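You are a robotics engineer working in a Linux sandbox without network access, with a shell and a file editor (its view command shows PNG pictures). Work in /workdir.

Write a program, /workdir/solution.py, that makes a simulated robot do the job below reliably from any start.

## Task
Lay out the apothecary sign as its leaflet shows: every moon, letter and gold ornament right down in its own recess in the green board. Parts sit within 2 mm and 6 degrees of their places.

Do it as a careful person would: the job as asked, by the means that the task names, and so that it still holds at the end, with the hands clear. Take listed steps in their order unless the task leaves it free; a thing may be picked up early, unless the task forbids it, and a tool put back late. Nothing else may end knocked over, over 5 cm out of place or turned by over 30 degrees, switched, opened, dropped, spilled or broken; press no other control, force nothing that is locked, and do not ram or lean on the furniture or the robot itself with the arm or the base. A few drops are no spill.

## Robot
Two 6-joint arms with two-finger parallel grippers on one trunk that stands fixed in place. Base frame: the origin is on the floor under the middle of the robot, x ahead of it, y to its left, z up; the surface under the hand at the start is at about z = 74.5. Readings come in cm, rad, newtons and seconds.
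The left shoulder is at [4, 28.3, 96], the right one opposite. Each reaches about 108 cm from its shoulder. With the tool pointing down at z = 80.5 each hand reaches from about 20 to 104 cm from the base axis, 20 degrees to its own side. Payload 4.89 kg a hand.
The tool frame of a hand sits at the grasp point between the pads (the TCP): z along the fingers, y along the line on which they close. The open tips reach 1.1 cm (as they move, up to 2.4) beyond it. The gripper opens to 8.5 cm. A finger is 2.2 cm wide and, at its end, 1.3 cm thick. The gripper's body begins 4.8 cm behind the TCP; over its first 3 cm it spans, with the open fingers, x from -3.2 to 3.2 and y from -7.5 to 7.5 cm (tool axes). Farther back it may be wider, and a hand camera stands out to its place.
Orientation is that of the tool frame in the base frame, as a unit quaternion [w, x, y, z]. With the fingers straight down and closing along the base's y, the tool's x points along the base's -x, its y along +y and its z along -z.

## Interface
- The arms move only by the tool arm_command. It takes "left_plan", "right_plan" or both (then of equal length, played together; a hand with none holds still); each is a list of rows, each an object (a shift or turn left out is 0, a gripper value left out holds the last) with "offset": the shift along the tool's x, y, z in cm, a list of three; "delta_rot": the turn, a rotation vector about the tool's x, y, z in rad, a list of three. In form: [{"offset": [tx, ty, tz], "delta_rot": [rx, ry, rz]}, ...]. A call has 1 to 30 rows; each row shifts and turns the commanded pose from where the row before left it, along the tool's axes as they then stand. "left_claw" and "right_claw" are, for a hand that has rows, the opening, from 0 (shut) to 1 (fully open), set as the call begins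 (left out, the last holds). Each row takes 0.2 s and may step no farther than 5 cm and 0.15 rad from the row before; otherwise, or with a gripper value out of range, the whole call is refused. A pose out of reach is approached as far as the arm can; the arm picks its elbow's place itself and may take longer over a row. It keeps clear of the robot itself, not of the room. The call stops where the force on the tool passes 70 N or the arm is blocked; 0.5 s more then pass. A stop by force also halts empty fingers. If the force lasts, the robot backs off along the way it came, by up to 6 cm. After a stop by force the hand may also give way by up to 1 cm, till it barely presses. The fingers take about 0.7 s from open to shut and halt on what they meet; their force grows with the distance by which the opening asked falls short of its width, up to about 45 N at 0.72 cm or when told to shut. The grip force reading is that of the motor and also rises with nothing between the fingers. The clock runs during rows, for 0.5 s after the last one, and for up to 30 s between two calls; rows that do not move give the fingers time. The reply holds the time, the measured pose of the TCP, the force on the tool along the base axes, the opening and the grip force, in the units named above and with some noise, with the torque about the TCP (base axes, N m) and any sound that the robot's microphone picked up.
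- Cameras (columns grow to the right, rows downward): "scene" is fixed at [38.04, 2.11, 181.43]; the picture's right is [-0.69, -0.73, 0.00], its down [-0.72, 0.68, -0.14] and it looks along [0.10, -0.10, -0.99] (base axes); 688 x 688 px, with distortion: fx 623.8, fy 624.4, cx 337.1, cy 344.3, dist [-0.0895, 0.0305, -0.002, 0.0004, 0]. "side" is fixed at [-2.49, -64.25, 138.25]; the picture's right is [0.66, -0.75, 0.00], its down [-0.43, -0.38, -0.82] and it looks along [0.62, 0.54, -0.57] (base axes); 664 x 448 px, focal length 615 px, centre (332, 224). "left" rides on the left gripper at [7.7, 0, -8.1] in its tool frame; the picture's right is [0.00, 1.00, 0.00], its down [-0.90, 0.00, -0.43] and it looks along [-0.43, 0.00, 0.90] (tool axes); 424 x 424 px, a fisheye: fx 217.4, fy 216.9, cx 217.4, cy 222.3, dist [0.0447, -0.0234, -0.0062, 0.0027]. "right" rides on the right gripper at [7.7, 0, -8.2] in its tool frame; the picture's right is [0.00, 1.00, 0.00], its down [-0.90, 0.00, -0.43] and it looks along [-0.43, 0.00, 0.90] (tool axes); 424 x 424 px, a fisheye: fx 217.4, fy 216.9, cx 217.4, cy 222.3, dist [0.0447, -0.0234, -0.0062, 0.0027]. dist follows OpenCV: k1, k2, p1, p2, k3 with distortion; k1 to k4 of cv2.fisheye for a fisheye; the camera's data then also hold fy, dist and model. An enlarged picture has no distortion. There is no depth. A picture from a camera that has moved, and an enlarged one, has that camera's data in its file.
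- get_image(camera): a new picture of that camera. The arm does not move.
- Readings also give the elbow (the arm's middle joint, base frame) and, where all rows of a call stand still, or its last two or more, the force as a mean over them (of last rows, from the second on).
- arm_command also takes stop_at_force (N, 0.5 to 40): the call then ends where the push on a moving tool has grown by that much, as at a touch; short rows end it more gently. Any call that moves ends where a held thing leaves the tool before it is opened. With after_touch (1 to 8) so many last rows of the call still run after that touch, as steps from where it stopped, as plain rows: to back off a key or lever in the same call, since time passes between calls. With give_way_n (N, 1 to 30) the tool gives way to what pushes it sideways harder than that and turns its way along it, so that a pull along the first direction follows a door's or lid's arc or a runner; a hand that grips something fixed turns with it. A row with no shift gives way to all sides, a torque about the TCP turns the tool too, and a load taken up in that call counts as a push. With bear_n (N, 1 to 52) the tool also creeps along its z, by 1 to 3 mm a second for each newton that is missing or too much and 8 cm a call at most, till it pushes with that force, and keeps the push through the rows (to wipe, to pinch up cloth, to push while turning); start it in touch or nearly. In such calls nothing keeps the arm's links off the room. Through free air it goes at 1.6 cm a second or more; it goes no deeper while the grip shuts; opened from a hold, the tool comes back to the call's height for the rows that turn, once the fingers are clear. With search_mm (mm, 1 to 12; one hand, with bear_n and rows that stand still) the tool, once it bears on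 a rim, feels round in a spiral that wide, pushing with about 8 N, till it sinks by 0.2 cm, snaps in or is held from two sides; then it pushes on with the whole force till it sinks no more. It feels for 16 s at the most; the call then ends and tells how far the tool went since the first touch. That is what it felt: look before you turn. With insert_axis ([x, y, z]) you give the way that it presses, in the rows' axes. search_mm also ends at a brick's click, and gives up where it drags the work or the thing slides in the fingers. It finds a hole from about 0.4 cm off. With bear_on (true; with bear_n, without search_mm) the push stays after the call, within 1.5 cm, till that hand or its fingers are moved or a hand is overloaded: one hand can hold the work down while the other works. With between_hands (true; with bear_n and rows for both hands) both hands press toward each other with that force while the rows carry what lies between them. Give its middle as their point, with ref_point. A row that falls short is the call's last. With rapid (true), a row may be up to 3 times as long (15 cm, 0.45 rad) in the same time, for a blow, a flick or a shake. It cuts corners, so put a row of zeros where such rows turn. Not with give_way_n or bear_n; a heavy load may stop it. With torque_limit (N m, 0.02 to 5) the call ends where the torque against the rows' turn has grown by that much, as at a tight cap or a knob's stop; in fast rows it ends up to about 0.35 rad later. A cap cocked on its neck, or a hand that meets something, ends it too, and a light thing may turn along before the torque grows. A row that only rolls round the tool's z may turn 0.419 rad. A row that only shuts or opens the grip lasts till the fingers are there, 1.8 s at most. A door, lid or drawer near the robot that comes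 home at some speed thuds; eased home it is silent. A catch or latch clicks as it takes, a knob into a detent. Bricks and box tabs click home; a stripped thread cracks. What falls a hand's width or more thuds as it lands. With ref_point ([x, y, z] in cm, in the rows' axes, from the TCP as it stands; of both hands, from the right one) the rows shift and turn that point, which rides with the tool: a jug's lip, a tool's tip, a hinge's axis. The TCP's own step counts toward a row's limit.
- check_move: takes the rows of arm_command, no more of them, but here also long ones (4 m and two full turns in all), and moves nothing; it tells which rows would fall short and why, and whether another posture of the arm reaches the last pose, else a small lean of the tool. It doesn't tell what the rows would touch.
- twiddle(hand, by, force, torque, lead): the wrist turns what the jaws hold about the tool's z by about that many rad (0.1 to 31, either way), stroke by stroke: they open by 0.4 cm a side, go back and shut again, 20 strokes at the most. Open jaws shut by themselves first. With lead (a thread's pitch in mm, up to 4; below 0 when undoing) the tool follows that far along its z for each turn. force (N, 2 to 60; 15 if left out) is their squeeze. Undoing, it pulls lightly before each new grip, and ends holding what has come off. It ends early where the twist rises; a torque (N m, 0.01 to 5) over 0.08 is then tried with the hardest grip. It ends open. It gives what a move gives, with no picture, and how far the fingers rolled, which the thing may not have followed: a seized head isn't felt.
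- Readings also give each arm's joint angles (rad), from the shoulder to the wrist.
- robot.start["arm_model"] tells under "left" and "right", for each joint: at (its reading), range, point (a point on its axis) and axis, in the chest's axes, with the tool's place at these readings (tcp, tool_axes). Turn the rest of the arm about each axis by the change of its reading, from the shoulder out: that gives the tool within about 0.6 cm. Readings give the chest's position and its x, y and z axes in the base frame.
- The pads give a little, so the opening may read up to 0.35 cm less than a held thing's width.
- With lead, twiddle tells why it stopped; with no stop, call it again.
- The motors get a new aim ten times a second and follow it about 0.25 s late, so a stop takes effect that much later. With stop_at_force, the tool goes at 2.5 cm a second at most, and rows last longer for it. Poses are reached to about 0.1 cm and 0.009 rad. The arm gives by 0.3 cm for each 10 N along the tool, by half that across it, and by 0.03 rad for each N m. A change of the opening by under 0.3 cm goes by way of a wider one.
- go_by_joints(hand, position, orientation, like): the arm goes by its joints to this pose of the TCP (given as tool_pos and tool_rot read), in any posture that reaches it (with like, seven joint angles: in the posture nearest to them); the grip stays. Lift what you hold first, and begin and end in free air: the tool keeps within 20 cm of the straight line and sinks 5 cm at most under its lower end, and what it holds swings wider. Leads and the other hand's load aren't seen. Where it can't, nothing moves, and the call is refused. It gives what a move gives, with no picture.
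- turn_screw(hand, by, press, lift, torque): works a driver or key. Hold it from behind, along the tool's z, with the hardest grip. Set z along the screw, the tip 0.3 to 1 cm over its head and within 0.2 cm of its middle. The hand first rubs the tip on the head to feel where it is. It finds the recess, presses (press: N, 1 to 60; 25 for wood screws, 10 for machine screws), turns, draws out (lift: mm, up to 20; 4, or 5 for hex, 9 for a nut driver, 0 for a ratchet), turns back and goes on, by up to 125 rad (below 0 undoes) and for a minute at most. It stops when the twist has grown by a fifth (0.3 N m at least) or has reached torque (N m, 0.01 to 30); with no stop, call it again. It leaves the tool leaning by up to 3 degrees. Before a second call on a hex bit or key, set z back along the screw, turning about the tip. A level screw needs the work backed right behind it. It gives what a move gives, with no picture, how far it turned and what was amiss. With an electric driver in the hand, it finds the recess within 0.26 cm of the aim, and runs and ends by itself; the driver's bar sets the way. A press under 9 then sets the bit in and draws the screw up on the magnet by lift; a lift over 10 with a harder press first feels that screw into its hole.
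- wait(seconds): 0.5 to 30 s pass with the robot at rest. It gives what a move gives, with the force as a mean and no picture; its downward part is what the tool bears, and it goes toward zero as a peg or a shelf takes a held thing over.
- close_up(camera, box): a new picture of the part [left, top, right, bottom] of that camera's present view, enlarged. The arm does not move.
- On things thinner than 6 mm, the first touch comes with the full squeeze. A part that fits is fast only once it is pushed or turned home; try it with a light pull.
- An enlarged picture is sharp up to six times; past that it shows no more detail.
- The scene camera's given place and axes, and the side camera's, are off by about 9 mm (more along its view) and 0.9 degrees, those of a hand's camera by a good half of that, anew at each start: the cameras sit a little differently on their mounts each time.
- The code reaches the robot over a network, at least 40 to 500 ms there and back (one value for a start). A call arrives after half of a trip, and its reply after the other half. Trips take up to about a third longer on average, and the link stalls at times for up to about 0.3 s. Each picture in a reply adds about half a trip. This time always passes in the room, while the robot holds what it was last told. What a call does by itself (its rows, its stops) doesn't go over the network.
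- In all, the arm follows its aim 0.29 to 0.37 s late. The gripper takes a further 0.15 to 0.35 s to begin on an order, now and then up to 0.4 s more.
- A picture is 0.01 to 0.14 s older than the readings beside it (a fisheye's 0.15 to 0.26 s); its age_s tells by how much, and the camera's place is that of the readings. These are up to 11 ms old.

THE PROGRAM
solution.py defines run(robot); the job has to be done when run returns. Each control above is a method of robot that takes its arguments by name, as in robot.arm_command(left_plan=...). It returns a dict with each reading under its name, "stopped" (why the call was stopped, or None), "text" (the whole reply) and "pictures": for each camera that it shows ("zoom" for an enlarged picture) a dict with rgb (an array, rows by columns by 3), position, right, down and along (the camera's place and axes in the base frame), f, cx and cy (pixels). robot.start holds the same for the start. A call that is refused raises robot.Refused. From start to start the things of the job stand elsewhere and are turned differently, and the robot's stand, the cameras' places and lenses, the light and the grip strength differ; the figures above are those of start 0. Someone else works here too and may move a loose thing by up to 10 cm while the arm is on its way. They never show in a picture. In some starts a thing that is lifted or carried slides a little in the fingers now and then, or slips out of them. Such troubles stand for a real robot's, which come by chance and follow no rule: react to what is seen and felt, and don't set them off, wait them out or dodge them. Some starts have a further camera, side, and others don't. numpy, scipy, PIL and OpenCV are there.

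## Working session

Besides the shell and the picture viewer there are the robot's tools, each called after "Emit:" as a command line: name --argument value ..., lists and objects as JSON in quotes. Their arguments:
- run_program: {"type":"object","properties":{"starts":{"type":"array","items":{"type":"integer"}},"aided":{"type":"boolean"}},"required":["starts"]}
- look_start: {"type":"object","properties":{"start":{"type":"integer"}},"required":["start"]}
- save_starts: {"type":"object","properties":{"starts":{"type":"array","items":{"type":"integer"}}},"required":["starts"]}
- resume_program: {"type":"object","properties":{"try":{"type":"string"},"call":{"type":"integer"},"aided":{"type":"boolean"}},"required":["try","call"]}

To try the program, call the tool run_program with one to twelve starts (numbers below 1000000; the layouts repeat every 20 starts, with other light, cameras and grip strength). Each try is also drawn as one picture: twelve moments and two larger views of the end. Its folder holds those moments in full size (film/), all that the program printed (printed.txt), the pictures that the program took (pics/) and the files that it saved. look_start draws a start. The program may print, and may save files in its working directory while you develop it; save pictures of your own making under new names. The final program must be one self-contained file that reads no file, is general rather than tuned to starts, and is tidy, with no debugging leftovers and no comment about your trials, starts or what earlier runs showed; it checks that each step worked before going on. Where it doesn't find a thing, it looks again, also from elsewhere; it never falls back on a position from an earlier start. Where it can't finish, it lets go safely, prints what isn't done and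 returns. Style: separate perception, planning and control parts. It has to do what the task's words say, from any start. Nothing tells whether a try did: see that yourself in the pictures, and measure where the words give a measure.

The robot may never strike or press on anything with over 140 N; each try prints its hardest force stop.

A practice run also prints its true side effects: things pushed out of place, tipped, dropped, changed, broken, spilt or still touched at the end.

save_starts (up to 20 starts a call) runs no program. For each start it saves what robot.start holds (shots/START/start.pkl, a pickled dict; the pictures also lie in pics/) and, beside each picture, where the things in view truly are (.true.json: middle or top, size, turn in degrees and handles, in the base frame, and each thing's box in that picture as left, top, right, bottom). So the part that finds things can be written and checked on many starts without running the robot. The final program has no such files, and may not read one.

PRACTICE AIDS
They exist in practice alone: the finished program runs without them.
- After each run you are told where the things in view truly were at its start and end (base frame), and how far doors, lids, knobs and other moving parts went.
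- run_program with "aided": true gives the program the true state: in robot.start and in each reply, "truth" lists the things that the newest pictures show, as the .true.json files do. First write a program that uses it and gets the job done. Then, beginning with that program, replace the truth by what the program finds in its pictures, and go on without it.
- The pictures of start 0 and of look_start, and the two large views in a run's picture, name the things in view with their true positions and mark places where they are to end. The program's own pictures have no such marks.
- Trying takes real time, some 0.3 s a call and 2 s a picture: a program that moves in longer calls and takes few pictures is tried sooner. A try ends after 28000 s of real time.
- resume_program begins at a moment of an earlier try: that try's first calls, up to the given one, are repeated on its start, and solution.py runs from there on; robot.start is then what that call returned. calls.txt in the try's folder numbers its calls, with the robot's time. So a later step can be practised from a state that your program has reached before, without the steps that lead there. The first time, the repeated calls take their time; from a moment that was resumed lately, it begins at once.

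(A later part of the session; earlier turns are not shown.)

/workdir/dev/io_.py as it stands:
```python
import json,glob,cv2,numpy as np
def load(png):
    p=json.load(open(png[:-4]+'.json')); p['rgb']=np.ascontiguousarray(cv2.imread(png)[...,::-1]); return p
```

```bash
cd /workdir; wc runs/007_start5/printed.txt; grep -v '^\.\.\.' runs/007_start5/printed.txt | cut -c1-200 | head -120
```

```text
  692  8492 52667 runs/007_start5/printed.txt
[3] find_board (68.04 -1.75 77.24 y-89.4 t0.0)
[4] leaflet (86.67 -2.67 76.14 y-92.6 t0.0)
[16] find_board (65.95 -2.27 76.44 y-90.0 t0.0)
[16] calib [0.3  0.15 1.04] [-0.17 -0.24 -0.05] (66.59 -2.40 75.63 y-90.1 t0.0) 0.037
[29] find_board (66.43 -2.22 75.80 y-89.8 t0.0)
[29] calib [-0.14  0.1   0.31] [ 0.25 -0.34  0.27] (66.63 -2.44 75.53 y-90.2 t0.0) 0.018
[31] find_board (68.02 -1.79 77.09 y-89.4 t0.0)
[32] leaflet (85.33 -3.67 74.43 y-93.6 t0.0)
[40] survey 17 [(' crest', 0.79)]
[42] PLAN half moon (60.59 -42.88 74.43 y-78.4 t0.0) l0.93 right g(0.00 -0.00 3.11 y90.0 t0.0) w2.20 m0.90 s-0.33 
[47]   hold (-0.01 0.08 -3.16 y-89.1 t0.3) l0.65 d [ 0.   0.3 -0. ] w 2.18 18.5
[50]   board True (66.60 -2.48 75.53 y-90.2 t0.0) q0.83 n1055 d [-0.3 -0.4]
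[51]   hold (-0.01 0.09 -3.16 y-89.1 t0.3) l0.70 d [-0.   0.1 -0. ] w 2.18 18.4
[53]   lower [-0.2 -0.3] short 0.6 [-0.45, 2.72, 2.57]
[56]   seated [(array([ 0.3, -0.4,  0. ]), np.float64(0.1), np.float64(0.0), 0.93), (array([ 0.6, -0.4, -0.2]), np.float64(0.1), np.float64(1.7), 0.94)]
[58] PLAN gibbous moon (54.93 -36.54 74.43 y-76.9 t0.0) l0.94 right g(-0.00 0.00 3.03 y90.0 t0.0) w3.30 m0.74 s-0.47 
[63]   hold (-0.08 0.08 -3.01 y-89.4 t0.3) l0.69 d [ 0.1  0.6 -0. ] w 3.29 15.5
[66]   board True (66.57 -2.52 75.53 y-90.1 t0.0) q0.82 n986 d [-0.3 -0.4]
[67]   hold (-0.08 0.08 -3.01 y-89.2 t0.3) l0.76 d [-0.1 -0.   0. ] w 3.29 15.7
[69]   lower [ 0.4 -0.2] short 0.8 [0.19, 2.08, 2.41]
[72]   seated [(array([-0.2,  0.1,  0. ]), np.float64(-0.2), np.float64(0.0), 0.94), (array([-0.1,  0.1, -0.2]), np.float64(0.0), np.float64(0.7), 0.95)]
[75] PLAN full moon (58.18 35.51 74.43 y0.5 t0.0) l0.95 left g(-0.00 0.00 2.88 y30.0 t0.0) w4.40 m0.64 s-0.53 
[80]   hold (-0.10 0.13 -2.89 y-33.4 t0.2) l0.74 d [-0.8  1.2 -0. ] w 4.41 16.0
[83]   board True (66.56 -2.38 75.53 y-90.0 t0.0) q0.89 n73 d [-0.5  1.2]
[84]   hold (-0.12 0.12 -2.89 y-36.3 t0.2) l0.74 d [-0.2 -0.1 -0. ] w 4.41 15.7
[86]   lower [ 1.3 -0.7] short 2.7 [3.73, -0.63, 6.88]
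[88]   hold (-0.19 0.09 -2.89 y-30.9 t0.2) l0.54 d [-0.7 -0.3 -0. ] w 4.41 15.3
[90]   lower [-0.1 -0.5] short 1.9 [-1.39, -1.52, 6.35]
[93]   seated [(array([ 1.2, -0.6,  0. ]), np.float64(-0.2), np.float64(0.0), 0.95), (array([ 1. , -0.8,  0.4]), np.float64(0.5), np.float64(0.2), 0.95)]
[95] PLAN thin crescent (64.74 28.94 74.43 y-67.0 t0.0) l0.90 left g(-0.11 0.00 3.14 y90.0 t0.0) w0.98 m0.72 s-0.61 
[100]   hold (-0.03 0.04 -3.16 y-87.7 t0.0) l0.52 d [-0.2  2.1  0. ] w 0.96 20.2
[103]   board True (66.55 -2.37 75.53 y-90.0 t0.0) q0.74 n808 d [-0.2  0.2]
[104]   hold (-0.04 0.03 -3.16 y-88.0 t0.0) l0.48 d [-0.1 -0.1 -0. ] w 0.96 20.3
[106]   lower [ 0.4 -0.3] short 0.9 [-0.9, 0.98, 4.15]
[109]   seated [(array([0.4, 0.7, 0. ]), np.float64(-0.5), np.float64(0.0), 0.9), (array([0.4, 0.4, 0.9]), np.float64(-0.6), np.float64(0.8), 0.9)]
[112] PLAN crescent (58.82 -25.37 74.43 y87.6 t0.0) l0.91 right g(-0.14 0.15 3.14 y-92.0 t0.0) w1.33 m0.74 s-0.56 
[117]   hold (0.12 0.23 -3.18 y91.6 t0.1) l0.53 d [0.4 0.2 0. ] w 1.33 18.6
[120]   board True (66.58 -2.43 75.53 y-90.0 t0.0) q0.77 n1410 d [ 0.4 -0.6]
[121]   hold (0.13 0.22 -3.18 y91.4 t0.1) l0.35 d [ 0.1 -0.  -0. ] w 1.33 18.3
[124]   lower [ 0.6 -0.3] short 5.1 [-0.37, -0.38, -0.24]
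[126]   hold (0.13 0.23 -3.18 y91.2 t0.1) l0.47 d [0. 0. 0.] w 1.33 19.0
[129]   lower [0.5 0. ] short 4.8 [-0.05, 0.05, -0.26]
[131]   hold (0.14 0.23 -3.18 y91.3 t0.1) l0.48 d [0.1 0.1 0. ] w 1.33 18.6
[134]   lower [ 0.4 -0.5] short 4.1 [-0.07, 0.37, -0.06]
[136]   hold (0.16 0.24 -3.18 y91.5 t0.1) l0.46 d [0.1 0.  0. ] w 1.33 18.3
[139]   lower [ 0.2 -0.5] short 4.3 [0.25, -0.22, -0.11]
[140]   INSERT FAILED
[140]   free_spot (60.48 -25.27 74.43 y-61.3 t0.0)
[145]   lower [ 0.6 -0.1] short 3.0 [-0.13, 0.15, 0.34]
[147]   SET ASIDE (60.55 -25.29 74.43 y-61.4 t0.0)
[149] PLAN crescent (60.50 -25.11 74.43 y-60.5 t0.0) l0.93 right g(-0.14 0.00 3.14 y90.0 t0.0) w1.33 m0.76 s-0.40 
[154]   hold (0.02 -0.05 -3.13 y-89.6 t0.1) l0.48 d [-0.2  0.6  0. ] w 1.35 17.6
[157]   board True (66.56 -2.45 75.53 y-90.0 t0.0) q0.82 n810 d [-0.3 -0.3]
[158]   hold (0.02 -0.05 -3.13 y-90.0 t0.1) l0.50 d [ 0. -0. -0.] w 1.35 17.5
[160]   lower [0.1 0.7] short 1.0 [-2.44, 0.99, 4.28]
[163]   seated [(array([-0.8, -0.1,  0. ]), np.float64(0.4), np.float64(0.0), 0.93), (array([-0.1, -0.6,  0.4]), np.float64(0.3), np.float64(3.7), 0.93)]
[166] PLAN thick crescent (49.19 19.13 74.43 y-2.0 t0.0) l0.92 left g(-0.10 0.00 3.13 y90.0 t0.0) w1.72 m0.83 s-0.35 
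[171]   hold (-0.12 0.04 -3.18 y-88.8 t0.1) l0.60 d [-1.2  0.8  0. ] w 1.7 17.3
[174]   board True (66.52 -2.38 75.53 y-89.8 t0.0) q0.72 n806 d [-0.3  0.5]
[175]   hold (-0.13 0.04 -3.18 y-88.8 t0.1) l0.63 d [-0.1  0.   0. ] w 1.7 17.6
[177]   lower [0.3 0.3] short 0.7 [0.11, 0.7, 0.63]
[180]   seated [(array([-0. ,  0.3,  0. ]), np.float64(-0.4), np.float64(0.0), 0.93), (array([ 0.8,  0.4, -0.3]), np.float64(-0.4), np.float64(3.6), 0.93)]
[183] PLAN letter S (49.17 -26.74 74.43 y168.5 t0.0) l0.90 right g(0.01 0.02 3.03 y156.0 t0.0) w3.25 m0.75 s-0.40 
[188]   hold (-0.14 0.11 -3.04 y-156.3 t0.1) l0.58 d [-0.4  0.9  0. ] w 3.26 17.0
[191]   board True (66.71 -2.59 75.53 y-90.5 t0.0) q0.67 n439 d [ 0.7 -2. ]
[192]   hold (-0.14 0.10 -3.04 y-156.4 t0.1) l0.54 d [ 0. -0. -0.] w 3.26 17.3
[195]   lower [-0.1  0.4] short 5.3 [-0.48, 0.33, 0.14]
[197]   hold (-0.13 0.11 -3.04 y-155.8 t0.1) l0.51 d [ 0.1  0.1 -0. ] w 3.26 17.3
[200]   lower [0.  0.4] short 5.3 [-0.54, 0.32, 0.21]
[202]   hold (-0.13 0.11 -3.04 y-155.8 t0.1) l0.54 d [-0. -0.  0.] w 3.26 17.0
[205]   lower [-0.2  0.3] short 0.7 [0.1, 0.71, 0.38]
[208]   seated [(array([-1.1, -0. ,  0. ]), np.float64(-0.5), np.float64(0.0), 0.89), (array([-2. ,  0.5, -0.9]), np.float64(-0.7), np.float64(2.7), 0.87)]
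[210] PLAN letter A (47.87 -33.93 74.43 y173.2 t0.0) l0.87 right g(0.00 0.00 3.03 y180.0 t0.0) w3.30 m0.90 s-0.44 
[215]   hold (-0.02 0.08 -3.09 y179.5 t0.2) l0.44 d [-0.1  1.  -0. ] w 3.32 18.7
[218]   board True (66.61 -2.49 75.53 y-89.9 t0.0) q0.80 n1238 d [-1.6  1. ]
[219]   hold (-0.01 0.08 -3.09 y179.7 t0.2) l0.51 d [ 0.  0. -0.] w 3.32 18.8
[222]   lower [0.6 0.1] short 5.1 [-0.05, -0.17, 0.35]
[224]   hold (0.02 0.09 -3.09 y-179.8 t0.2) l0.56 d [ 0.3  0.1 -0. ] w 3.32 18.7
[227]   lower [-0.9  0. ] short 3.8 [0.01, 0.23, 0.1]
[229]   hold (0.04 0.09 -3.09 y-179.3 t0.2) l0.57 d [ 0.2 -0.  -0. ] w 3.3 18.6
[231]   lower [-0.4  0.2] short 0.9 [-2.87, -0.19, 2.08]
[234]   NOT SEATED [(array([-0.4,  0.1,  0. ]), np.float64(-1.0), np.float64(0.0), 0.92), (array([-5. , -0.5, -5.1]), np.float64(-1.0), np.float64(8.4), 0.83)]
[241]   on board ('(66.15 4.00 75.13 y-90.6 t3.7)', 0.87)
[241]   SEEK True letter A (66.15 4.00 75.13 y-90.6 t3.7) l0.87
[241] PLAN letter A (66.15 4.00 75.13 y-90.6 t3.7) l0.87 left g(0.18 -1.02 3.07 y70.0 t0.0) w2.80 m0.69 s-0.72 
[245]   free_spot (74.48 15.73 74.43 y-89.9 t0.0)
[249]   lower [-0.3 -0.9] short 3.9 [0.05, 0.02, 0.01]
[251]   SET ASIDE (74.52 15.48 74.43 y-89.6 t0.0)
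[253] PLAN letter A (74.49 15.47 74.43 y-89.3 t0.0) l0.91 left g(0.00 0.00 3.03 y0.0 t0.0) w3.30 m0.90 s-0.72 
[258]   hold (0.05 0.13 -3.03 y0.2 t0.2) l0.60 d [ 0.9  1.5 -0. ] w 3.27 18.5
[261]   board True (66.59 -2.37 75.53 y-89.8 t0.0) q0.84 n538 d [-0.4  1.1]
[262]   hold (0.04 0.13 -3.03 y0.1 t0.2) l0.59 d [-0.  0. -0.] w 3.27 18.6
[265]   lower [ 0.5 -0.1] short 5.9 [0.15, 0.22, 0.4]
[267]   hold (0.04 0.13 -3.03 y0.1 t0.2) l0.60 d [ 0. -0.  0.] w 3.27 18.9
[270]   lower [-0.4 -0.4] short 5.8 [0.14, 0.13, 0.27]
[272]   hold (0.05 0.13 -3.03 y0.1 t0.2) l0.60 d [ 0. -0.  0.] w 3.27 18.4
[275]   lower [ 0.3 -0.5] short 5.9 [-0.26, -0.03, 0.37]
[277]   hold (0.05 0.13 -3.03 y0.1 t0.2) l0.60 d [ 0.  0. -0.] w 3.27 18.5
[280]   lower [0.5 0.1] short 5.9 [-0.18, -0.08, 0.39]
[281]   INSERT FAILED
[281]   free_spot (54.48 20.73 74.43 y-89.8 t0.0)
[285]   lower [-0.2  0.5] short 3.1 [-0.2, -0.18, 0.2]
[287]   SET ASIDE (54.45 20.78 74.43 y-89.9 t0.0)
[289] PLAN letter A (54.39 20.91 74.43 y-89.7 t0.0) l0.90 left g(0.18 -1.02 3.07 y70.0 t0.0) w2.80 m0.69 s-0.50 
[294]   hold (0.97 0.65 -3.01 y-70.0 t0.2) l0.47 d [0.8 1.3 0. ] w 2.79 18.1
[297]   board True (66.57 -2.45 75.53 y-89.7 t0.0) q0.82 n832 d [-0.3 -0.8]
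[298]   hold (0.96 0.64 -3.01 y-69.8 t0.2) l0.43 d [-0.1 -0.1 -0. ] w 2.79 17.1
[300]   lower [1.  0.4] short 0.7 [0.12, -0.52, 1.84]
[303]   NOT SEATED [(array([-0.5,  0.7,  0. ]), np.float64(0.0), np.float64(0.0), 0.89), (array([0.1, 2.5, 1.3]), np.float64(0.7), np.float64(10.7), 0.66)]
[309]   on board ('(66.06 4.05 75.19 y-89.7 t3.3)', 0.89)
[309]   SEEK True letter A (66.06 4.05 75.19 y-89.7 t3.3) l0.89
[309] PLAN letter A (66.06 4.05 75.19 y-89.7 t3.3) l0.89 left g(0.18 -1.02 3.07 y70.0 t0.0) w2.80 m0.69 s-0.72 
[313]   free_spot (74.48 15.73 74.43 y-89.7 t0.0)
[317]   lower [0.  0.2] short 4.9 [0.05, -0.09, 0.02]
[319]   SET ASIDE (74.56 15.60 74.43 y-89.7 t0.0)
[321] PLAN letter A (74.63 15.58 74.43 y-89.8 t0.0) l0.91 left g(0.00 0.00 3.03 y0.0 t0.0) w3.30 m0.90 s-0.72 
[326]   hold (0.09 0.12 -3.05 y0.4 t0.3) l0.59 d [1.  0.9 0. ] w 3.29 19.1
[329]   board True (66.58 -2.39 75.53 y-89.8 t0.0) q0.84 n544 d [0.2 0.6]
[330]   hold (0.09 0.13 -3.05 y0.3 t0.3) l0.60 d [ 0.   0.1 -0. ] w 3.29 18.3
[333]   lower [0.5 0.2] short 5.5 [0.26, 0.13, 0.61]
```

View /workdir/runs/007_start5/film.png

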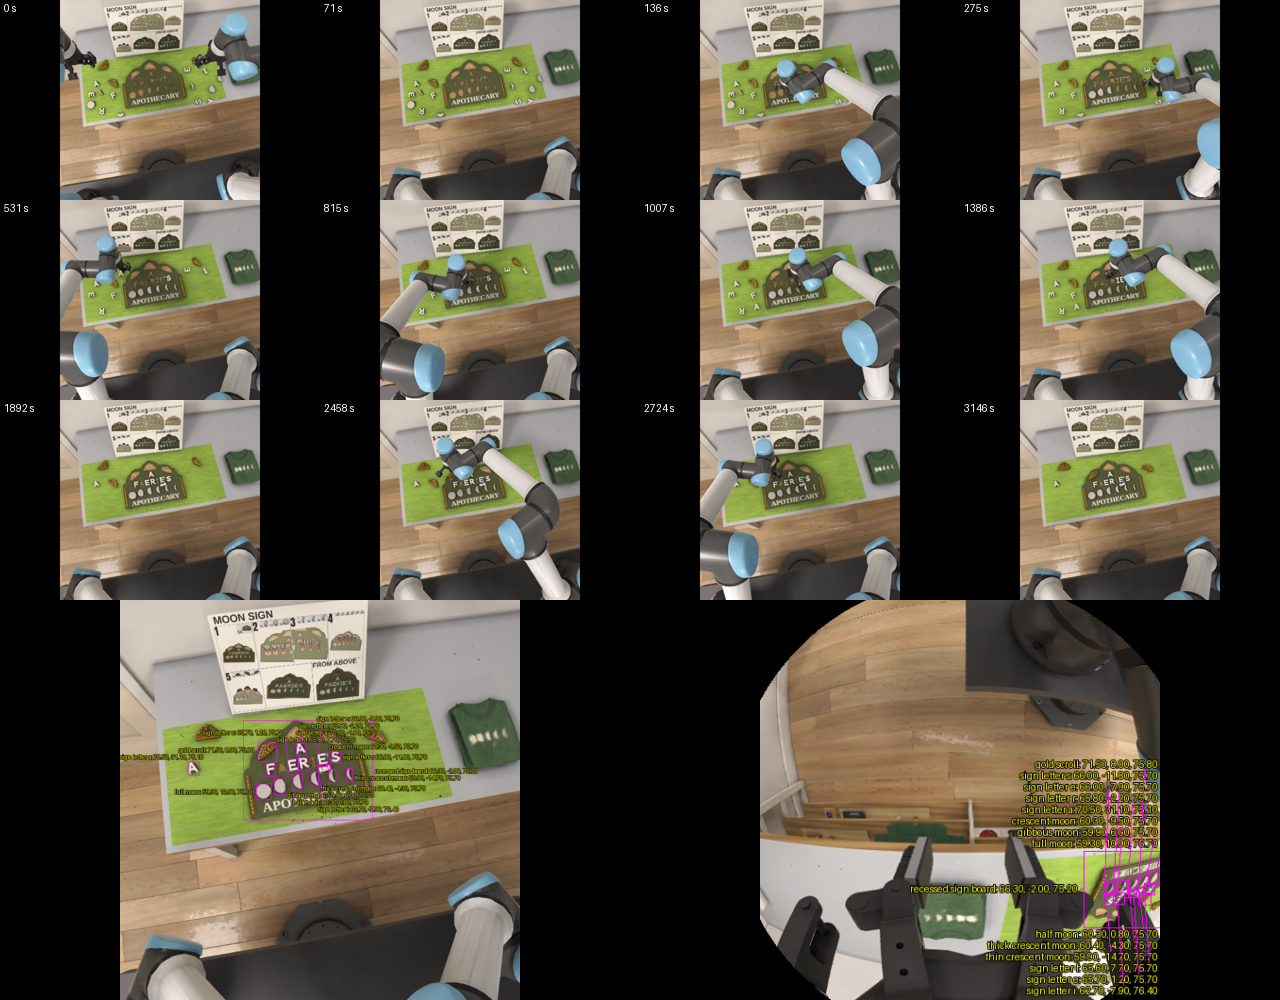

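```bash
cd /workdir; grep -v '^\.\.\.' runs/007_start5/printed.txt | sed 's/np.float64//g; s/array//g' | tail -n +121 | grep -E 'PLAN|SEAT|seated|FAILED|SEEK|LOST|STOP|MISSED|board False|survey' | cut -c1-170 | awk 'NR<=150' | sed 's/letter //; s/ t0.0//g'
```

```text
[349]   INSERT FAILED
[357] PLAN A (54.42 20.95 74.43 y-89.6) l0.91 left g(0.18 -1.02 3.07 y70.0) w2.80 m0.69 s-0.50 
[371]   NOT SEATED [(([-0.1, -0. ,  0. ]), (-0.1), (0.0), 0.89), (([0.4, 2. , 0.9]), (0.7), (10.4), 0.67)]
[377]   SEEK True A (65.99 4.01 75.17 y-89.6 t2.4) l0.88
[377] PLAN A (65.99 4.01 75.17 y-89.6 t2.4) l0.88 left g(0.18 -1.02 3.07 y70.0) w2.80 m0.69 s-0.73 
[389] PLAN A (74.61 15.69 74.43 y-90.2) l0.91 left g(0.00 0.00 3.03 y0.0) w3.30 m0.90 s-0.72 
[403]   NOT SEATED [(([ 0.4, -1.1,  0. ]), (0.1), (0.0), 0.9), (([ 2.8, -1.1, -2. ]), (1.3), (7.5), 0.86)]
[409]   SEEK True A (65.90 4.07 75.17 y-89.2 t4.3) l0.86
[409] PLAN A (65.90 4.07 75.17 y-89.2 t4.3) l0.86 left g(0.18 -1.02 3.07 y70.0) w2.80 m0.69 s-0.73 
[422] PLAN E (69.88 -24.70 74.43 y-4.3) l0.94 right g(-0.15 0.00 3.03 y0.0) w3.30 m0.89 s-0.52 
[436]   NOT SEATED [(([-0.5, -0.2,  0. ]), (0.0), (0.0), 0.91), (([ 2.1,  0.1, -0.6]), (0.0), (8.1), 0.81)]
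[442]   SEEK True E (66.10 -8.22 74.92 y-89.9 t3.7) l0.91
[442] PLAN E (66.10 -8.22 74.92 y-89.9 t3.7) l0.91 right g(-0.30 0.00 3.03 y180.0) w3.30 m0.88 s-0.55 
[454] PLAN E (72.65 -22.22 74.43 y-89.4) l0.94 right g(-0.15 0.00 3.03 y180.0) w3.30 m0.89 s-0.56 
[483]   seated [(([-0.9, -0.5,  0. ]), (-0.1), (0.0), 0.92), (([-1.2, -0.6, -0.3]), (-0.1), (1.0), 0.92)]
[485] PLAN I (67.05 -35.42 74.43 y107.8) l0.89 right g(0.00 0.00 3.03 y180.0) w3.30 m0.90 s-1.06 
[494]   INSERT FAILED
[501] PLAN I (71.56 -22.16 74.43 y90.7) l0.92 right g(0.00 0.00 3.03 y0.0) w3.30 m0.90 s-1.07 
[529]   INSERT FAILED
[537] PLAN I (71.37 -22.07 74.43 y90.7) l0.92 right g(0.00 0.00 3.03 y0.0) w3.30 m0.90 s-1.08 
[565]   INSERT FAILED
[567]   STOP stopped in row 25 (right hand): the held thing left the tool; the commanded pose is now the measured one w 2.69
[570]   LOST (71.43 -22.29 74.43 y-89.8)
[572] PLAN I (70.67 -19.74 74.43 y116.0) l0.93 right g(-0.60 0.00 3.03 y180.0) w3.30 m0.79 s-1.23 
[601]   NOT SEATED [(([-0.4, -0.7,  0. ]), (-0.2), (0.0), 0.91), (([-3.7, -0.4, -0.7]), (-0.8), (12.7), 0.75)]
[607]   SEEK True I (66.11 -5.53 75.01 y90.0 t1.2) l0.92
[607] PLAN I (66.11 -5.53 75.01 y90.0 t1.2) l0.92 right g(0.81 -0.39 2.98 y-26.0) w3.70 m-0.15 s-2.06 
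[635]   INSERT FAILED
[643] PLAN I (71.43 -22.10 74.43 y90.4) l0.93 right g(0.00 0.00 3.03 y0.0) w3.30 m0.90 s-1.07 
[657]   INSERT FAILED
[665] PLAN I (71.37 -22.14 74.43 y90.3) l0.92 right g(0.00 0.00 3.03 y0.0) w3.30 m0.90 s-1.08 
[674]   INSERT FAILED
[681] PLAN I (71.39 -22.09 74.43 y90.5) l0.92 right g(0.00 0.00 3.03 y0.0) w3.30 m0.90 s-1.08 
[700]   NOT SEATED [(([0.7, 0.6, 0. ]), (0.0), (0.0), 0.91), (([ 2. ,  0.6, -0.4]), (0.1), (4.9), 0.84)]
[706]   SEEK True I (66.11 -5.44 74.99 y90.3 t2.3) l0.90
[706] PLAN I (66.11 -5.44 74.99 y90.3 t2.3) l0.90 right g(0.81 -0.39 2.98 y-26.0) w3.70 m-0.15 s-1.92 
[711]   STOP stopped in row 3 (right hand): the held thing left the tool; the commanded pose is now the measured one w 3.02
[712]   MOVE MISSED (66.52 -4.65 80.38 y64.2) (66.50 -4.70 79.46 y64.1 t0.3)
[715]   LOST (66.09 -5.53 74.43 y90.1)
[721]   SEEK True I (65.90 -5.60 75.06 y90.1 t4.9) l0.87
[721] PLAN I (65.90 -5.60 75.06 y90.1 t4.9) l0.87 right g(0.81 -0.39 2.98 y-26.0) w3.70 m-0.15 s-2.54 
[727]   STOP stopped in row 4 (right hand): the held thing left the tool; the commanded pose is now the measured one w 3.1
[728]   MOVE MISSED (71.05 -23.32 80.35 y-115.8) (66.63 -6.14 80.38 y50.8 t0.1)
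[731]   LOST (66.09 -6.84 74.43 y76.9)
[734] PLAN R (53.38 29.70 74.43 y78.8) l0.95 left g(0.00 0.00 3.03 y0.0) w3.30 m0.76 s-0.53 
[762]   INSERT FAILED
[771] PLAN R (71.33 -22.08 74.43 y-90.0) l0.94 right g(-0.10 0.60 3.10 y90.0) w2.40 m0.78 s-0.67 
[785]   seated [(([ 0.2, -0.1,  0. ]), (0.1), (0.0), 0.92), (([ 0.7,  1. , -1.2]), (-0.0), (3.5), 0.9)]
[788] PLAN E (64.33 34.62 74.43 y-177.9) l0.93 left g(-1.20 0.00 3.03 y180.0) w3.30 m0.70 s-0.76 
[802]   NOT SEATED [(([-0.6,  0.1,  0. ]), (-0.1), (0.0), 0.95), (([-1. , -0.2,  1.7]), (0.2), (8.3), 0.84)]
[808]   SEEK True E (65.88 0.47 75.13 y-90.3 t4.0) l0.87
[808] PLAN E (65.88 0.47 75.13 y-90.3 t4.0) l0.87 left g(-1.35 0.00 3.03 y0.0) w3.30 m0.56 s-1.42 
[820] PLAN E (74.53 15.50 74.43 y-90.2) l0.94 left g(-1.20 0.00 3.03 y0.0) w3.30 m0.70 s-0.85 
[838]   seated [(([-0.2, -1.3,  0. ]), (0.1), (0.0), 0.96), (([-0.7, -1.4,  0.8]), (0.1), (0.3), 0.95)]
[840] PLAN F (61.54 21.62 74.43 y-73.4) l0.93 left g(-0.19 -0.45 3.12 y90.0) w2.13 m0.61 s-0.62 
[854]   NOT SEATED [(([-0.1, -0.1,  0. ]), (-0.5), (0.0), 0.92), (([-0.5,  6.5, -8.5]), (0.4), (9.3), 0.84)]
[860]   SEEK True F (65.69 7.18 75.02 y-89.7 t6.2) l0.89
[860] PLAN F (65.69 7.18 75.02 y-89.7 t6.2) l0.89 left g(-0.19 -0.45 3.12 y90.0) w2.13 m0.61 s-0.68 
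[872] PLAN F (74.79 15.59 74.43 y-89.8) l0.91 left g(-0.19 -0.45 3.12 y90.0) w2.13 m0.61 s-0.75 
[886]   NOT SEATED [(([-0.1,  0.4,  0. ]), (-0.1), (0.0), 0.91), (([-0.7,  7.1, -8.6]), (0.8), (9.1), 0.85)]
[892]   SEEK True F (65.62 7.25 75.18 y-89.8 t4.6) l0.88
[892] PLAN F (65.62 7.25 75.18 y-89.8 t4.6) l0.88 left g(-0.19 -0.45 3.12 y90.0) w2.13 m0.61 s-0.68 
[904] PLAN F (74.64 15.55 74.43 y-89.4) l0.93 left g(-0.19 -0.45 3.12 y90.0) w2.13 m0.61 s-0.75 
[918]   NOT SEATED [(([-0.3,  0. ,  0. ]), (-0.1), (0.0), 0.91), (([-0.8,  6.4, -8.2]), (0.7), (9.1), 0.84)]
[924]   SEEK True F (65.57 7.20 75.05 y-89.7 t4.2) l0.90
[924] PLAN F (65.57 7.20 75.05 y-89.7 t4.2) l0.90 left g(-0.19 -0.45 3.12 y90.0) w2.13 m0.61 s-0.68 
[936] PLAN F (74.65 15.66 74.43 y-89.6) l0.92 left g(-0.19 -0.45 3.12 y90.0) w2.13 m0.61 s-0.75 
[943]   STOP stopped in row 7 (left hand): the held thing left the tool; the commanded pose is now the measured one w 1.56
[946]   LOST (65.72 7.25 74.43 y-89.7)
[946]   INSERT FAILED
[952]   SEEK True F (67.80 9.66 75.66 y-91.7 t1.2) l0.90
[952] PLAN F (67.80 9.66 75.66 y-91.7 t1.2) l0.90 left g(-0.19 -0.45 3.12 y90.0) w2.13 m0.61 s-0.70 
[976]   seated [(([0.3, 1.5, 0. ]), (0.6), (0.0), 0.91), (([0.3, 1.6, 0.2]), (0.5), (1.3), 0.92)]
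[978] PLAN A (54.59 20.62 74.43 y-90.2) l0.90 left g(0.18 -1.02 3.07 y70.0) w2.80 m0.69 s-0.60 
[992]   NOT SEATED [(([-0.1,  0.1,  0. ]), (0.4), (0.0), 0.88), (([0.3, 1.8, 1.3]), (1.1), (10.2), 0.65)]
[999]   SEEK True A (70.41 -2.34 75.04 y-89.2 t1.2) l0.90
[999] PLAN A (70.41 -2.34 75.04 y-89.2 t1.2) l0.90 right g(0.18 -1.02 3.07 y70.0) w2.80 m0.69 s-0.86 
[1013]   NOT SEATED [(([0.4, 0.1, 0. ]), (-0.3), (0.0), 0.89), (([0.7, 2.1, 0.5]), (0.7), (9.0), 0.68)]
[1019]   SEEK True A (70.49 -2.30 75.04 y-89.8 t1.6) l0.89
[1019] PLAN A (70.49 -2.30 75.04 y-89.8 t1.6) l0.89 right g(0.18 -1.02 3.07 y70.0) w2.80 m0.69 s-0.85 
[1033]   NOT SEATED [(([-0.9,  0.3,  0. ]), (-0.4), (0.0), 0.89), (([ 0.4,  1.4, -1.2]), (-0.8), (6.3), 0.86)]
[1039]   SEEK True A (70.54 -2.18 75.02 y-89.9 t1.9) l0.87
[1039] PLAN A (70.54 -2.18 75.02 y-89.9 t1.9) l0.87 right g(0.18 -1.02 3.07 y70.0) w2.80 m0.69 s-0.86 
[1053]   NOT SEATED [(([-0.2,  0.6,  0. ]), (-0.5), (0.0), 0.87), (([ 0.9,  1.5, -0.9]), (-0.8), (5.6), 0.85)]
[1059]   SEEK True A (70.53 -2.16 75.09 y-89.8 t1.6) l0.89
[1059] PLAN A (70.53 -2.16 75.09 y-89.8 t1.6) l0.89 right g(0.18 -1.02 3.07 y70.0) w2.80 m0.69 s-0.86 
[1073]   NOT SEATED [(([-0.6,  0.7,  0. ]), (-0.9), (0.0), 0.88), (([ 0.5,  1.3, -0.4]), (-1.3), (6.3), 0.86)]
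[1079]   SEEK True A (70.61 -2.06 75.04 y-90.2 t1.2) l0.88
[1079] PLAN A (70.61 -2.06 75.04 y-90.2 t1.2) l0.88 right g(0.18 -1.02 3.07 y70.0) w2.80 m0.69 s-0.86 
[1093]   NOT SEATED [(([-0.3, -0.2,  0. ]), (-0.6), (0.0), 0.88), (([0.5, 2. , 0.3]), (-0.1), (10.0), 0.65)]
[1099]   SEEK True A (70.54 -2.03 75.02 y-90.0 t2.3) l0.87
[1099] PLAN A (70.54 -2.03 75.02 y-90.0 t2.3) l0.87 right g(0.18 -1.02 3.07 y70.0) w2.80 m0.69 s-0.87 
[1113]   NOT SEATED [(([-0.4,  0.1,  0. ]), (-0.7), (0.0), 0.89), (([ 0.5,  2.3, -0.2]), (-0.2), (9.2), 0.68)]
[1119]   SEEK True A (70.56 -1.92 75.01 y-89.9 t1.7) l0.88
[1119] PLAN A (70.56 -1.92 75.01 y-89.9 t1.7) l0.88 right g(0.18 -1.02 3.07 y70.0) w2.80 m0.69 s-0.86 
[1133]   NOT SEATED [(([ 0. , -0.1,  0. ]), (-0.7), (0.0), 0.88), (([0.8, 2.6, 0. ]), (-0.3), (10.8), 0.64)]
[1139]   SEEK True A (70.56 -1.86 75.06 y-89.9 t2.9) l0.87
[1139] PLAN A (70.56 -1.86 75.06 y-89.9 t2.9) l0.87 right g(0.18 -1.02 3.07 y70.0) w2.80 m0.69 s-0.87 
[1151] PLAN A (72.57 -21.19 74.43 y-88.6) l0.91 right g(0.18 -1.02 3.07 y70.0) w2.80 m0.69 s-0.78 
[1165]   NOT SEATED [(([-0.5, -0.6,  0. ]), (0.1), (0.0), 0.88), (([ 0.2,  2. , -0. ]), (0.4), (10.4), 0.64)]
[1168] PLAN gold crest (81.22 25.21 74.43 y135.5) l0.91 left g(0.01 0.10 2.82 y176.0) w4.80 m0.85 s-2.13 ASIDE
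[1180] PLAN gold crest (81.33 25.98 74.43 y-88.5) l0.88 left g(0.01 0.10 2.82 y176.0) w4.80 m0.85 s-2.17 ASIDE
[1192] PLAN gold crest (81.57 25.77 74.43 y-89.6) l0.88 left g(0.01 0.10 2.82 y176.0) w4.80 m0.85 s-2.17 ASIDE
[1204] PLAN gold crest (81.51 25.76 74.43 y-89.1) l0.89 left g(0.01 0.10 2.82 y176.0) w4.80 m0.85 s-2.17 ASIDE
[1216] PLAN gold crest (81.48 25.75 74.43 y-89.5) l0.89 left g(0.01 0.10 2.82 y176.0) w4.80 m0.85 s-2.17 ASIDE
[1228] PLAN gold crest (81.40 25.72 74.43 y-89.1) l0.89 left g(0.01 0.10 2.82 y176.0) w4.80 m0.85 s-2.17 ASIDE
[1240] PLAN gold crest (81.43 25.73 74.43 y-89.1) l0.89 left g(0.01 0.10 2.82 y176.0) w4.80 m0.85 s-2.17 ASIDE
[1252] PLAN gold crest (81.33 25.67 74.43 y-89.1) l0.90 left g(0.01 0.10 2.82 y176.0) w4.80 m0.85 s-2.17 ASIDE
[1264] PLAN gold crest (81.39 25.71 74.43 y-89.2) l0.88 left g(0.01 0.10 2.82 y176.0) w4.80 m0.85 s-2.17 ASIDE
[1276] PLAN gold crest (81.42 25.75 74.43 y-88.8) l0.89 left g(0.01 0.10 2.82 y176.0) w4.80 m0.85 s-2.17 ASIDE
[1289] PLAN left gold scroll (74.09 -31.81 74.43 y-7.3) l0.85 right g(-0.06 0.63 3.01 y34.0) w3.43 m0.78 s-0.74 
[1303]   NOT SEATED [(([0.2, 0.3, 0. ]), (-0.1), (0.0), 0.8), (([-1.4, -1.9,  4.4]), (0.1), (8.1), 0.74)]
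[1310]   SEEK True left gold scroll (71.59 8.00 75.01 y-90.9 t8.2) l0.78
[1310] PLAN left gold scroll (71.59 8.00 75.01 y-90.9 t8.2) l0.78 left g(0.06 0.72 3.01 y34.0) w3.43 m0.77 s-0.72 
[1321] PLAN left gold scroll (60.76 22.69 74.43 y-90.5) l0.87 left g(-0.06 0.63 3.01 y34.0) w3.43 m0.78 s-0.53 
[1335]   NOT SEATED [(([0. , 0.6, 0. ]), (0.3), (0.0), 0.75), (([-2.9, -2.5,  6.6]), (0.4), (9.8), 0.66)]
[1341]   SEEK True left gold scroll (71.56 8.08 75.02 y-88.3 t9.6) l0.83
[1341] PLAN left gold scroll (71.56 8.08 75.02 y-88.3 t9.6) l0.83 left g(-0.06 0.63 3.01 y34.0) w3.43 m0.78 s-0.66 
[1353] PLAN left gold scroll (60.97 22.87 74.43 y-89.8) l0.87 left g(-0.06 0.63 3.01 y34.0) w3.43 m0.78 s-0.53 
[1367]   NOT SEATED [(([0.1, 0.5, 0. ]), (0.1), (0.0), 0.79), (([-2.7, -2.4,  6.2]), (0.3), (9.3), 0.68)]
[1373]   SEEK True left gold scroll (71.53 8.15 75.07 y-88.8 t8.7) l0.79
[1373] PLAN left gold scroll (71.53 8.15 75.07 y-88.8 t8.7) l0.79 left g(-0.06 0.63 3.01 y34.0) w3.43 m0.78 s-0.66 
[1385] PLAN left gold scroll (60.99 23.01 74.43 y-88.9) l0.87 left g(-0.06 0.63 3.01 y34.0) w3.43 m0.78 s-0.53 
[1391]   STOP stopped in row 4 (left hand): the held thing left the tool; the commanded pose is now the measured one w 2.84
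[1395]   LOST (61.12 22.99 74.43 y-88.8)
[1395]   INSERT FAILED
[1397] PLAN left gold scroll (60.77 23.15 74.43 y-89.3) l0.86 left g(-0.06 0.63 3.01 y34.0) w3.43 m0.78 s-0.53 
[1406]   INSERT FAILED
[1412] PLAN left gold scroll (60.08 23.14 74.43 y-89.1) l0.86 left g(-0.06 0.63 3.01 y34.0) w3.43 m0.78 s-0.52 
[1421]   INSERT FAILED
[1427] PLAN left gold scroll (60.28 22.92 74.43 y-89.6) l0.87 left g(-0.06 0.63 3.01 y34.0) w3.43 m0.78 s-0.52 
[1449]   NOT SEATED [(([-2.4, -0.1,  0. ]), (-1.1), (0.0), 0.5), (([-2. , -0.7,  3.5]), (-0.3), (5.8), 0.76)]
[1451] PLAN right gold scroll (69.10 21.12 74.43 y-104.3) l0.89 left g(0.09 0.67 3.00 y146.0) w3.52 m0.66 s-0.85 
[1464]   INSERT FAILED
[1466]   MOVE MISSED (71.31 -25.41 80.37 y57.6) (71.52 -22.96 80.32 y57.9 t0.2)
[1474] PLAN right gold scroll (70.80 -22.84 74.43 y-88.9) l0.85 right g(0.09 0.67 3.00 y146.0) w3.52 m0.66 s-0.75 
[1488]   INSERT FAILED
[1496] PLAN right gold scroll (70.53 -25.19 74.43 y-90.1) l0.85 right g(0.09 0.67 3.00 y146.0) w3.52 m0.66 s-0.75 
[1510]   INSERT FAILED
[1518] PLAN right gold scroll (70.56 -25.26 74.43 y-89.8) l0.85 right g(0.09 0.67 3.00 y146.0) w3.52 m0.66 s-0.75 
[1532]   INSERT FAILED
[1540] PLAN right gold scroll (70.61 -25.15 74.43 y-89.6) l0.85 right g(0.09 0.67 3.00 y146.0) w3.52 m0.66 s-0.75 
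[1554]   INSERT FAILED
[1562] PLAN right gold scroll (70.57 -25.12 74.43 y-90.1) l0.85 right g(0.09 0.67 3.00 y146.0) w3.52 m0.66 s-0.75 
[1575]   INSERT FAILED
[1583] PLAN right gold scroll (70.56 -25.20 74.43 y-89.7) l0.85 right g(0.09 0.67 3.00 y146.0) w3.52 m0.66 s-0.75 
[1596]   INSERT FAILED
[1604] PLAN right gold scroll (70.71 -25.25 74.43 y-89.0) l0.84 right g(0.09 0.67 3.00 y146.0) w3.52 m0.66 s-0.75 
[1618]   INSERT FAILED
[1626] PLAN right gold scroll (70.59 -25.23 74.43 y-89.5) l0.84 right g(0.09 0.67 3.00 y146.0) w3.52 m0.66 s-0.75 
```

```bash
cd /workdir; ls runs/007_start5; ls runs/007_start5/pics | wc -l; sed -n '40,58p;120,126p' runs/007_start5/calls.txt | cut -c1-220; ls -la --time-style=full-iso runs/007_start5/pics | sed -n '4,8p;100,103p'
```

```text
calls.txt
film
film.png
pics
printed.txt
solution.py
836
40 109.9 s close_up
41 119.2 s arm_command
42 119.3 s close_up
43 122.5 s arm_command
44 124.4 s arm_command
45 126.7 s arm_command
46 129.0 s arm_command
47 129.1 s close_up
48 130.8 s arm_command
49 135.5 s arm_command
50 135.6 s close_up
51 135.9 s close_up
52 138.4 s arm_command
53 141.3 s arm_command
54 143.4 s arm_command
55 145.1 s arm_command
56 145.2 s close_up
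57 150.0 s arm_command
58 150.1 s close_up
120 282.3 s close_up
121 282.5 s close_up
122 285.0 s arm_command
123 287.6 s arm_command
124 288.8 s wait
125 290.1 s arm_command
126 290.2 s close_up
-rw-r--r-- 1 agent agent    269 1970-01-01 00:00:00.000000000 +0000 000_left.json
-rw-r--r-- 1 agent agent 261094 1970-01-01 00:00:00.000000000 +0000 000_left.png
-rw-r--r-- 1 agent agent    266 1970-01-01 00:00:00.000000000 +0000 000_right.json
-rw-r--r-- 1 agent agent 245347 1970-01-01 00:00:00.000000000 +0000 000_right.png
-rw-r--r-- 1 agent agent    273 1970-01-01 00:00:00.000000000 +0000 000_scene.json
-rw-r--r-- 1 agent agent    191 1970-01-01 00:00:00.000000000 +0000 1035_zoom.json
-rw-r--r-- 1 agent agent 198329 1970-01-01 00:00:00.000000000 +0000 1035_zoom.png
-rw-r--r-- 1 agent agent    192 1970-01-01 00:00:00.000000000 +0000 103_zoom.json
-rw-r--r-- 1 agent agent 203045 1970-01-01 00:00:00.000000000 +0000 103_zoom.png
```

```bash
cd /workdir; grep -v '^\.\.\.' runs/007_start5/printed.txt | sed 's/np.float64//g; s/array//g; s/ t0.0//g' > /tmp/l7.txt; awk -F'[][]' '($2>=485 && $2<=530) || ($2>=734 && $2<=762) || ($2>=1397 && $2<=1490)' /tmp/l7.txt | cut -c1-130; ls runs/007_start5/pics | sort -n | sed -n '20,50p' | tr '\n' ' '
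```

```text
[485] PLAN letter I (67.05 -35.42 74.43 y107.8) l0.89 right g(0.00 0.00 3.03 y180.0) w3.30 m0.90 s-1.06 
[490]   hold (0.09 0.09 -3.05 y179.7 t0.2) l0.46 d [ 0.8  1.3 -0. ] w 3.28 17.7
[493]   board True (66.59 -2.49 75.53 y-89.8) q0.80 n633 d [-0.3  0.2]
[494]   hold (-0.01 0.08 -3.05 y179.7 t0.2) l0.39 d [-1.  -0.1  0. ] w 3.28 17.9
[494]   INSERT FAILED
[494]   free_spot (71.48 -22.27 74.43 y-89.8)
[497]   lower [0.2 0.4] short 4.2 [0.15, -0.09, 0.06]
[499]   SET ASIDE (71.53 -22.22 74.43 y-89.5)
[501] PLAN letter I (71.56 -22.16 74.43 y90.7) l0.92 right g(0.00 0.00 3.03 y0.0) w3.30 m0.90 s-1.07 
[506]   hold (-0.04 0.09 -3.02 y-0.2 t0.1) l0.49 d [-0.3  0.7 -0. ] w 3.29 19.2
[509]   board True (66.58 -2.48 75.53 y-89.7) q0.80 n648 d [-0.1  0.1]
[510]   hold (-0.04 0.08 -3.02 y-0.1 t0.1) l0.42 d [-0.1 -0.1  0. ] w 3.29 18.4
[513]   lower [0.3 0.5] short 5.6 [0.15, -0.23, 0.36]
[515]   hold (-0.04 0.08 -3.02 y-0.2 t0.1) l0.48 d [ 0. -0. -0.] w 3.29 19.7
[518]   lower [-0.7  0.1] short 4.4 [-0.11, -0.08, 0.39]
[520]   hold (-0.04 0.08 -3.02 y-0.3 t0.1) l0.48 d [-0. -0.  0.] w 3.29 19.4
[523]   lower [-0.5  0.3] short 4.5 [-0.47, 0.09, -0.27]
[525]   hold (-0.04 0.08 -3.02 y-0.3 t0.1) l0.49 d [ 0. -0. -0.] w 3.29 18.6
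[528]   lower [-0.3  0.1] short 4.3 [-0.61, -0.27, 0.33]
[529]   INSERT FAILED
[529]   free_spot (71.48 -22.27 74.43 y-89.7)
[734] PLAN letter R (53.38 29.70 74.43 y78.8) l0.95 left g(0.00 0.00 3.03 y0.0) w3.30 m0.76 s-0.53 
[739]   hold (-0.21 0.13 -2.98 y-0.1 t0.4) l0.65 d [-1.2  2.2  0. ] w 3.29 17.5
[742]   board True (66.29 -2.51 75.53 y-89.9) q0.77 n1090 d [-2.9 -0.4]
[743]   hold (-0.21 0.12 -2.98 y-0.1 t0.4) l0.67 d [-0.1 -0.1  0. ] w 3.29 17.9
[746]   lower [ 0.4 -0.5] short 5.6 [0.29, -0.49, 0.1]
[748]   hold (-0.21 0.12 -2.98 y-0.0 t0.4) l0.70 d [-0. -0.  0.] w 3.29 17.7
[751]   lower [0.  0.1] short 5.5 [-0.23, -0.17, 0.39]
[753]   hold (-0.21 0.12 -2.98 y0.0 t0.4) l0.70 d [-0.  0.  0.] w 3.29 17.3
[756]   lower [0.2 0. ] short 5.8 [-0.07, 0.08, 0.57]
[758]   hold (-0.22 0.12 -2.98 y0.0 t0.4) l0.70 d [-0. -0.  0.] w 3.29 17.2
[761]   lower [0.3 0.1] short 5.5 [-0.16, -0.03, 0.39]
[762]   INSERT FAILED
[762]   free_spot (71.48 -22.27 74.43 y-89.9)
[1397] PLAN left gold scroll (60.77 23.15 74.43 y-89.3) l0.86 left g(-0.06 0.63 3.01 y34.0) w3.43 m0.78 s-0.53 
[1402]   hold (-0.28 -0.43 -2.98 y-34.0 t0.2) l0.72 d [ 0.8  1.4 -0. ] w 3.42 18.3
[1405]   board True (66.12 -1.86 75.53 y-88.7) q0.85 n558 d [-0.3  0.4]
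[1406]   hold (-0.43 -0.46 -2.98 y-32.5 t0.2) l0.64 d [-1.5 -0.3  0. ] w 3.39 18.2
[1406]   INSERT FAILED
[1406]   free_spot (60.48 22.73 74.43 y-88.7)
[1410]   SET ASIDE (60.48 22.71 74.43 y-88.7)
[1412] PLAN left gold scroll (60.08 23.14 74.43 y-89.1) l0.86 left g(-0.06 0.63 3.01 y34.0) w3.43 m0.78 s-0.52 
[1417]   hold (-0.22 -0.43 -3.00 y-33.8 t0.2) l0.72 d [ 1.   1.4 -0. ] w 3.45 18.8
[1420]   board True (66.15 -1.88 75.53 y-88.7) q0.87 n549 d [ 0.3 -0.2]
[1421]   hold (0.02 -0.51 -3.00 y-34.1 t0.2) l0.68 d [ 2.4 -0.8 -0. ] w 3.37 17.7
[1421]   INSERT FAILED
[1421]   free_spot (60.48 22.73 74.43 y-88.7)
[1423]   lower [-0.1 -0. ] short 1.5 [-0.13, -0.49, -0.5]
[1425]   SET ASIDE (60.51 22.73 74.43 y-88.8)
[1427] PLAN left gold scroll (60.28 22.92 74.43 y-89.6) l0.87 left g(-0.06 0.63 3.01 y34.0) w3.43 m0.78 s-0.52 
[1432]   hold (-0.22 -0.43 -3.03 y-34.0 t0.2) l0.72 d [1.  1.4 0. ] w 3.45 16.6
[1435]   board True (66.14 -1.87 75.53 y-88.8) q0.87 n562 d [-0.   0.1]
[1436]   hold (-0.26 -0.43 -3.03 y-34.2 t0.2) l0.70 d [-0.4 -0.  -0. ] w 3.45 16.5
[1438]   lower [ 1.3 -0.4] short 3.1 [1.31, 0.38, 6.72]
[1440]   hold (-0.22 -0.46 -3.03 y-35.1 t0.2) l0.66 d [ 0.4 -0.3  0. ] w 3.45 16.5
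[1442]   lower [ 0.5 -0.2] short 2.7 [2.58, -0.04, 5.48]
[1444]   hold (-0.21 -0.46 -3.03 y-35.0 t0.2) l0.69 d [ 0.1 -0.   0. ] w 3.45 16.3
[1446]   lower [ 0.8 -0.1] short 0.7 [1.02, -0.11, 2.15]
[1449]   NOT SEATED [(([-2.4, -0.1,  0. ]), (-1.1), (0.0), 0.5), (([-2. , -0.7,  3.5]), (-0.3), (5.8), 0.76)]
[1451] PLAN right gold scroll (69.10 21.12 74.43 y-104.3) l0.89 left g(0.09 0.67 3.00 y146.0) w3.52 m0.66 s-0.85 
[1456]   hold (-0.29 0.77 -3.04 y-146.2 t0.1) l0.68 d [-0.7  1.5 -0. ] w 3.46 14.2
[1459]   board True (66.11 -1.75 75.53 y-88.8) q0.78 n603 d [-0.3  1.2]
[1460]   hold (-0.33 0.77 -3.04 y-146.4 t0.1) l0.63 d [-0.4  0.   0. ] w 3.46 14.4
[1462]   lower [ 0.2 -1. ] short 3.1 [-1.56, -2.03, 7.58]
[1464]   hold (-0.65 0.60 -3.04 y-148.6 t0.1) l0.47 d [-3.3 -1.7  0. ] w 3.46 14.7
[1464]   INSERT FAILED
[1464]   free_spot (70.48 -25.27 74.43 y-88.8)
[1466]   MOVE MISSED (71.31 -25.41 80.37 y57.6) (71.52 -22.96 80.32 y57.9 t0.2)
[1469]   lower [-0.1 -0.4] short 2.9 [-0.3, -0.07, 0.33]
[1471]   SET ASIDE (70.70 -22.87 74.43 y-88.5)
[1474] PLAN right gold scroll (70.80 -22.84 74.43 y-88.9) l0.85 right g(0.09 0.67 3.00 y146.0) w3.52 m0.66 s-0.75 
[1479]   hold (-0.32 0.75 -3.06 y-146.2 t0.4) l0.61 d [-0.6  1.5 -0. ] w 3.43 13.2
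[1482]   board True (66.33 -1.87 75.53 y-88.8) q0.78 n614 d [ 2.1 -1.2]
[1483]   hold (-0.34 0.74 -3.06 y-146.4 t0.4) l0.60 d [-0.3 -0.1 -0. ] w 3.43 13.5
[1486]   lower [-0.6  0.2] short 3.2 [-0.04, -0.01, -0.15]
[1488]   hold (-0.62 0.60 -3.06 y-149.2 t0.4) l0.50 d [-2.8 -1.4 -0. ] w 3.42 13.3
[1488]   INSERT FAILED
[1488]   free_spot (70.48 -25.27 74.43 y-88.8)
015_zoom.png 018_zoom.json 018_zoom.png 020_zoom.json 020_zoom.png 024_zoom.json 024_zoom.png 027_zoom.json 027_zoom.png 029_zoom.json 029_zoom.png 032_zoom.json 032_zoom.png 034_zoom.json 034_zoom.png 037_zoom.json 037_zoom.png 040_zoom.json 040_zoom.png 041_scene.json 041_scene.png 042_zoom.json 042_zoom.png 043_zoom.json 043_zoom.png 045_zoom.json 045_zoom.png 046_zoom.json 046_zoom.png 048_zoom.json 048_zoom.png 
```

```bash
cd /workdir; grep -cE 'close_up|get_image' runs/007_start5/calls.txt; ls runs/007_start5/pics/*.png | grep -v /000_ | wc -l; ls runs/007_start5/pics/ | grep png | sort -n | tail -5; grep -E 'close_up|get_image' runs/007_start5/calls.txt | head -20 | awk '{printf "%s ",$1}'; echo; ls runs/007_start5/pics/ | grep png | sort -n | head -26 | tr '\n' ' '; head -3 runs/007_start5/calls.txt; cat runs/007_start5/pics/048_zoom.json; cat dev/mont.py; cat dev/t4.py | head -20
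```

```text
414
414
1727_zoom.png
1730_zoom.png
1731_zoom.png
1736_zoom.png
1744_zoom.png
3 4 6 8 10 12 14 16 19 21 23 25 27 29 31 32 33 34 35 36 
000_left.png 000_right.png 000_scene.png 000_side.png 004_scene.png 005_scene.png 008_zoom.png 010_zoom.png 013_zoom.png 015_zoom.png 018_zoom.png 020_zoom.png 024_zoom.png 027_zoom.png 029_zoom.png 032_zoom.png 034_zoom.png 037_zoom.png 040_zoom.png 041_scene.png 042_zoom.png 043_zoom.png 045_zoom.png 046_zoom.png 048_zoom.png 049_zoom.png 1 3.5 s arm_command
2 6.8 s arm_command
3 6.9 s get_image
{"position": [29.17, 1.29, 177.57], "right": [-0.1678, -0.9858, 0.0], "down": [-0.953, 0.1622, -0.2559], "along": [0.2523, -0.0429, -0.9667], "f": 1475.6, "cx": -136.2, "cy": 740.5, "age_s": 0.112}import numpy as np, cv2
def mont(ims,path,cols=6,size=None,labels=None):
    if size: ims=[cv2.resize(i,(size,size),interpolation=cv2.INTER_AREA) for i in ims]
    h=max(i.shape[0] for i in ims); w=max(i.shape[1] for i in ims)
    rows=(len(ims)+cols-1)//cols
    W=np.zeros((rows*h,cols*w,3),np.uint8)
    for k,i in enumerate(ims):
        if i.ndim==2: i=np.dstack([i]*3)
        i=np.ascontiguousarray(i.astype(np.uint8))
        if labels: cv2.putText(i,str(labels[k]),(3,14),0,0.45,(255,255,0),1)
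        W[k//cols*h:k//cols*h+i.shape[0],k%cols*w:k%cols*w+i.shape[1]]=i
    cv2.imwrite(path,W[...,::-1])
import sys; sys.path.insert(0,'dev')
from sol import *
from mont import *
from io_ import *
import time,pickle
NAMES={'full moon':FULL,'gibbous moon':GIBBOUS,'half moon':HALF,'thick crescent moon':THICK,'crescent moon':CRESCENT,'thin crescent moon':THIN,'sign letter a':A,'sign letter e':E,'sign letter f':F,'sign letter i':I,'sign letter r':R,'sign letter s':S,'gold scroll':LEFT_SCROLL}
def truth(s):
    T={}
    for f in glob.glob(f'shots/{s%20}/pics/*.true.json'):
        for t in json.load(open(f))['things']: T[(t['name'],tuple(t['centre']))]=t
    return list(T.values())
if __name__=='__main__':
  for s in map(int,sys.argv[1:]):
    fs=sorted(glob.glob(f'runs/006_start{s}/pics/*.png')); sc=View(load([f for f in fs if 'scene' in f][-1])); zs=[View(load(f)) for f in fs if 'zoom' in f]
    T=truth(s); tb=[t for t in T if 'board' in t['name']][0]
    t0=time.time(); b=find_board(sc,level(60,0,75.6,0),45,SEATS); t1=time.time()
    print(s,'board',b.pose[:2,3].round(1),round(np.degrees(yaw_of(b.pose)),1),round(b.quality,2),tb['centre'],tb['yaw'],round(t1-t0,1))
    find_leaflet(sc,74.5); t2=time.time()
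    C=[]
    for v,(x,y) in zip(zs,[(x,y) for x in(45,79) for y in(-45,-15,15,45)]): C+=find_parts(v,level(x,y,74.5,0),17)
```

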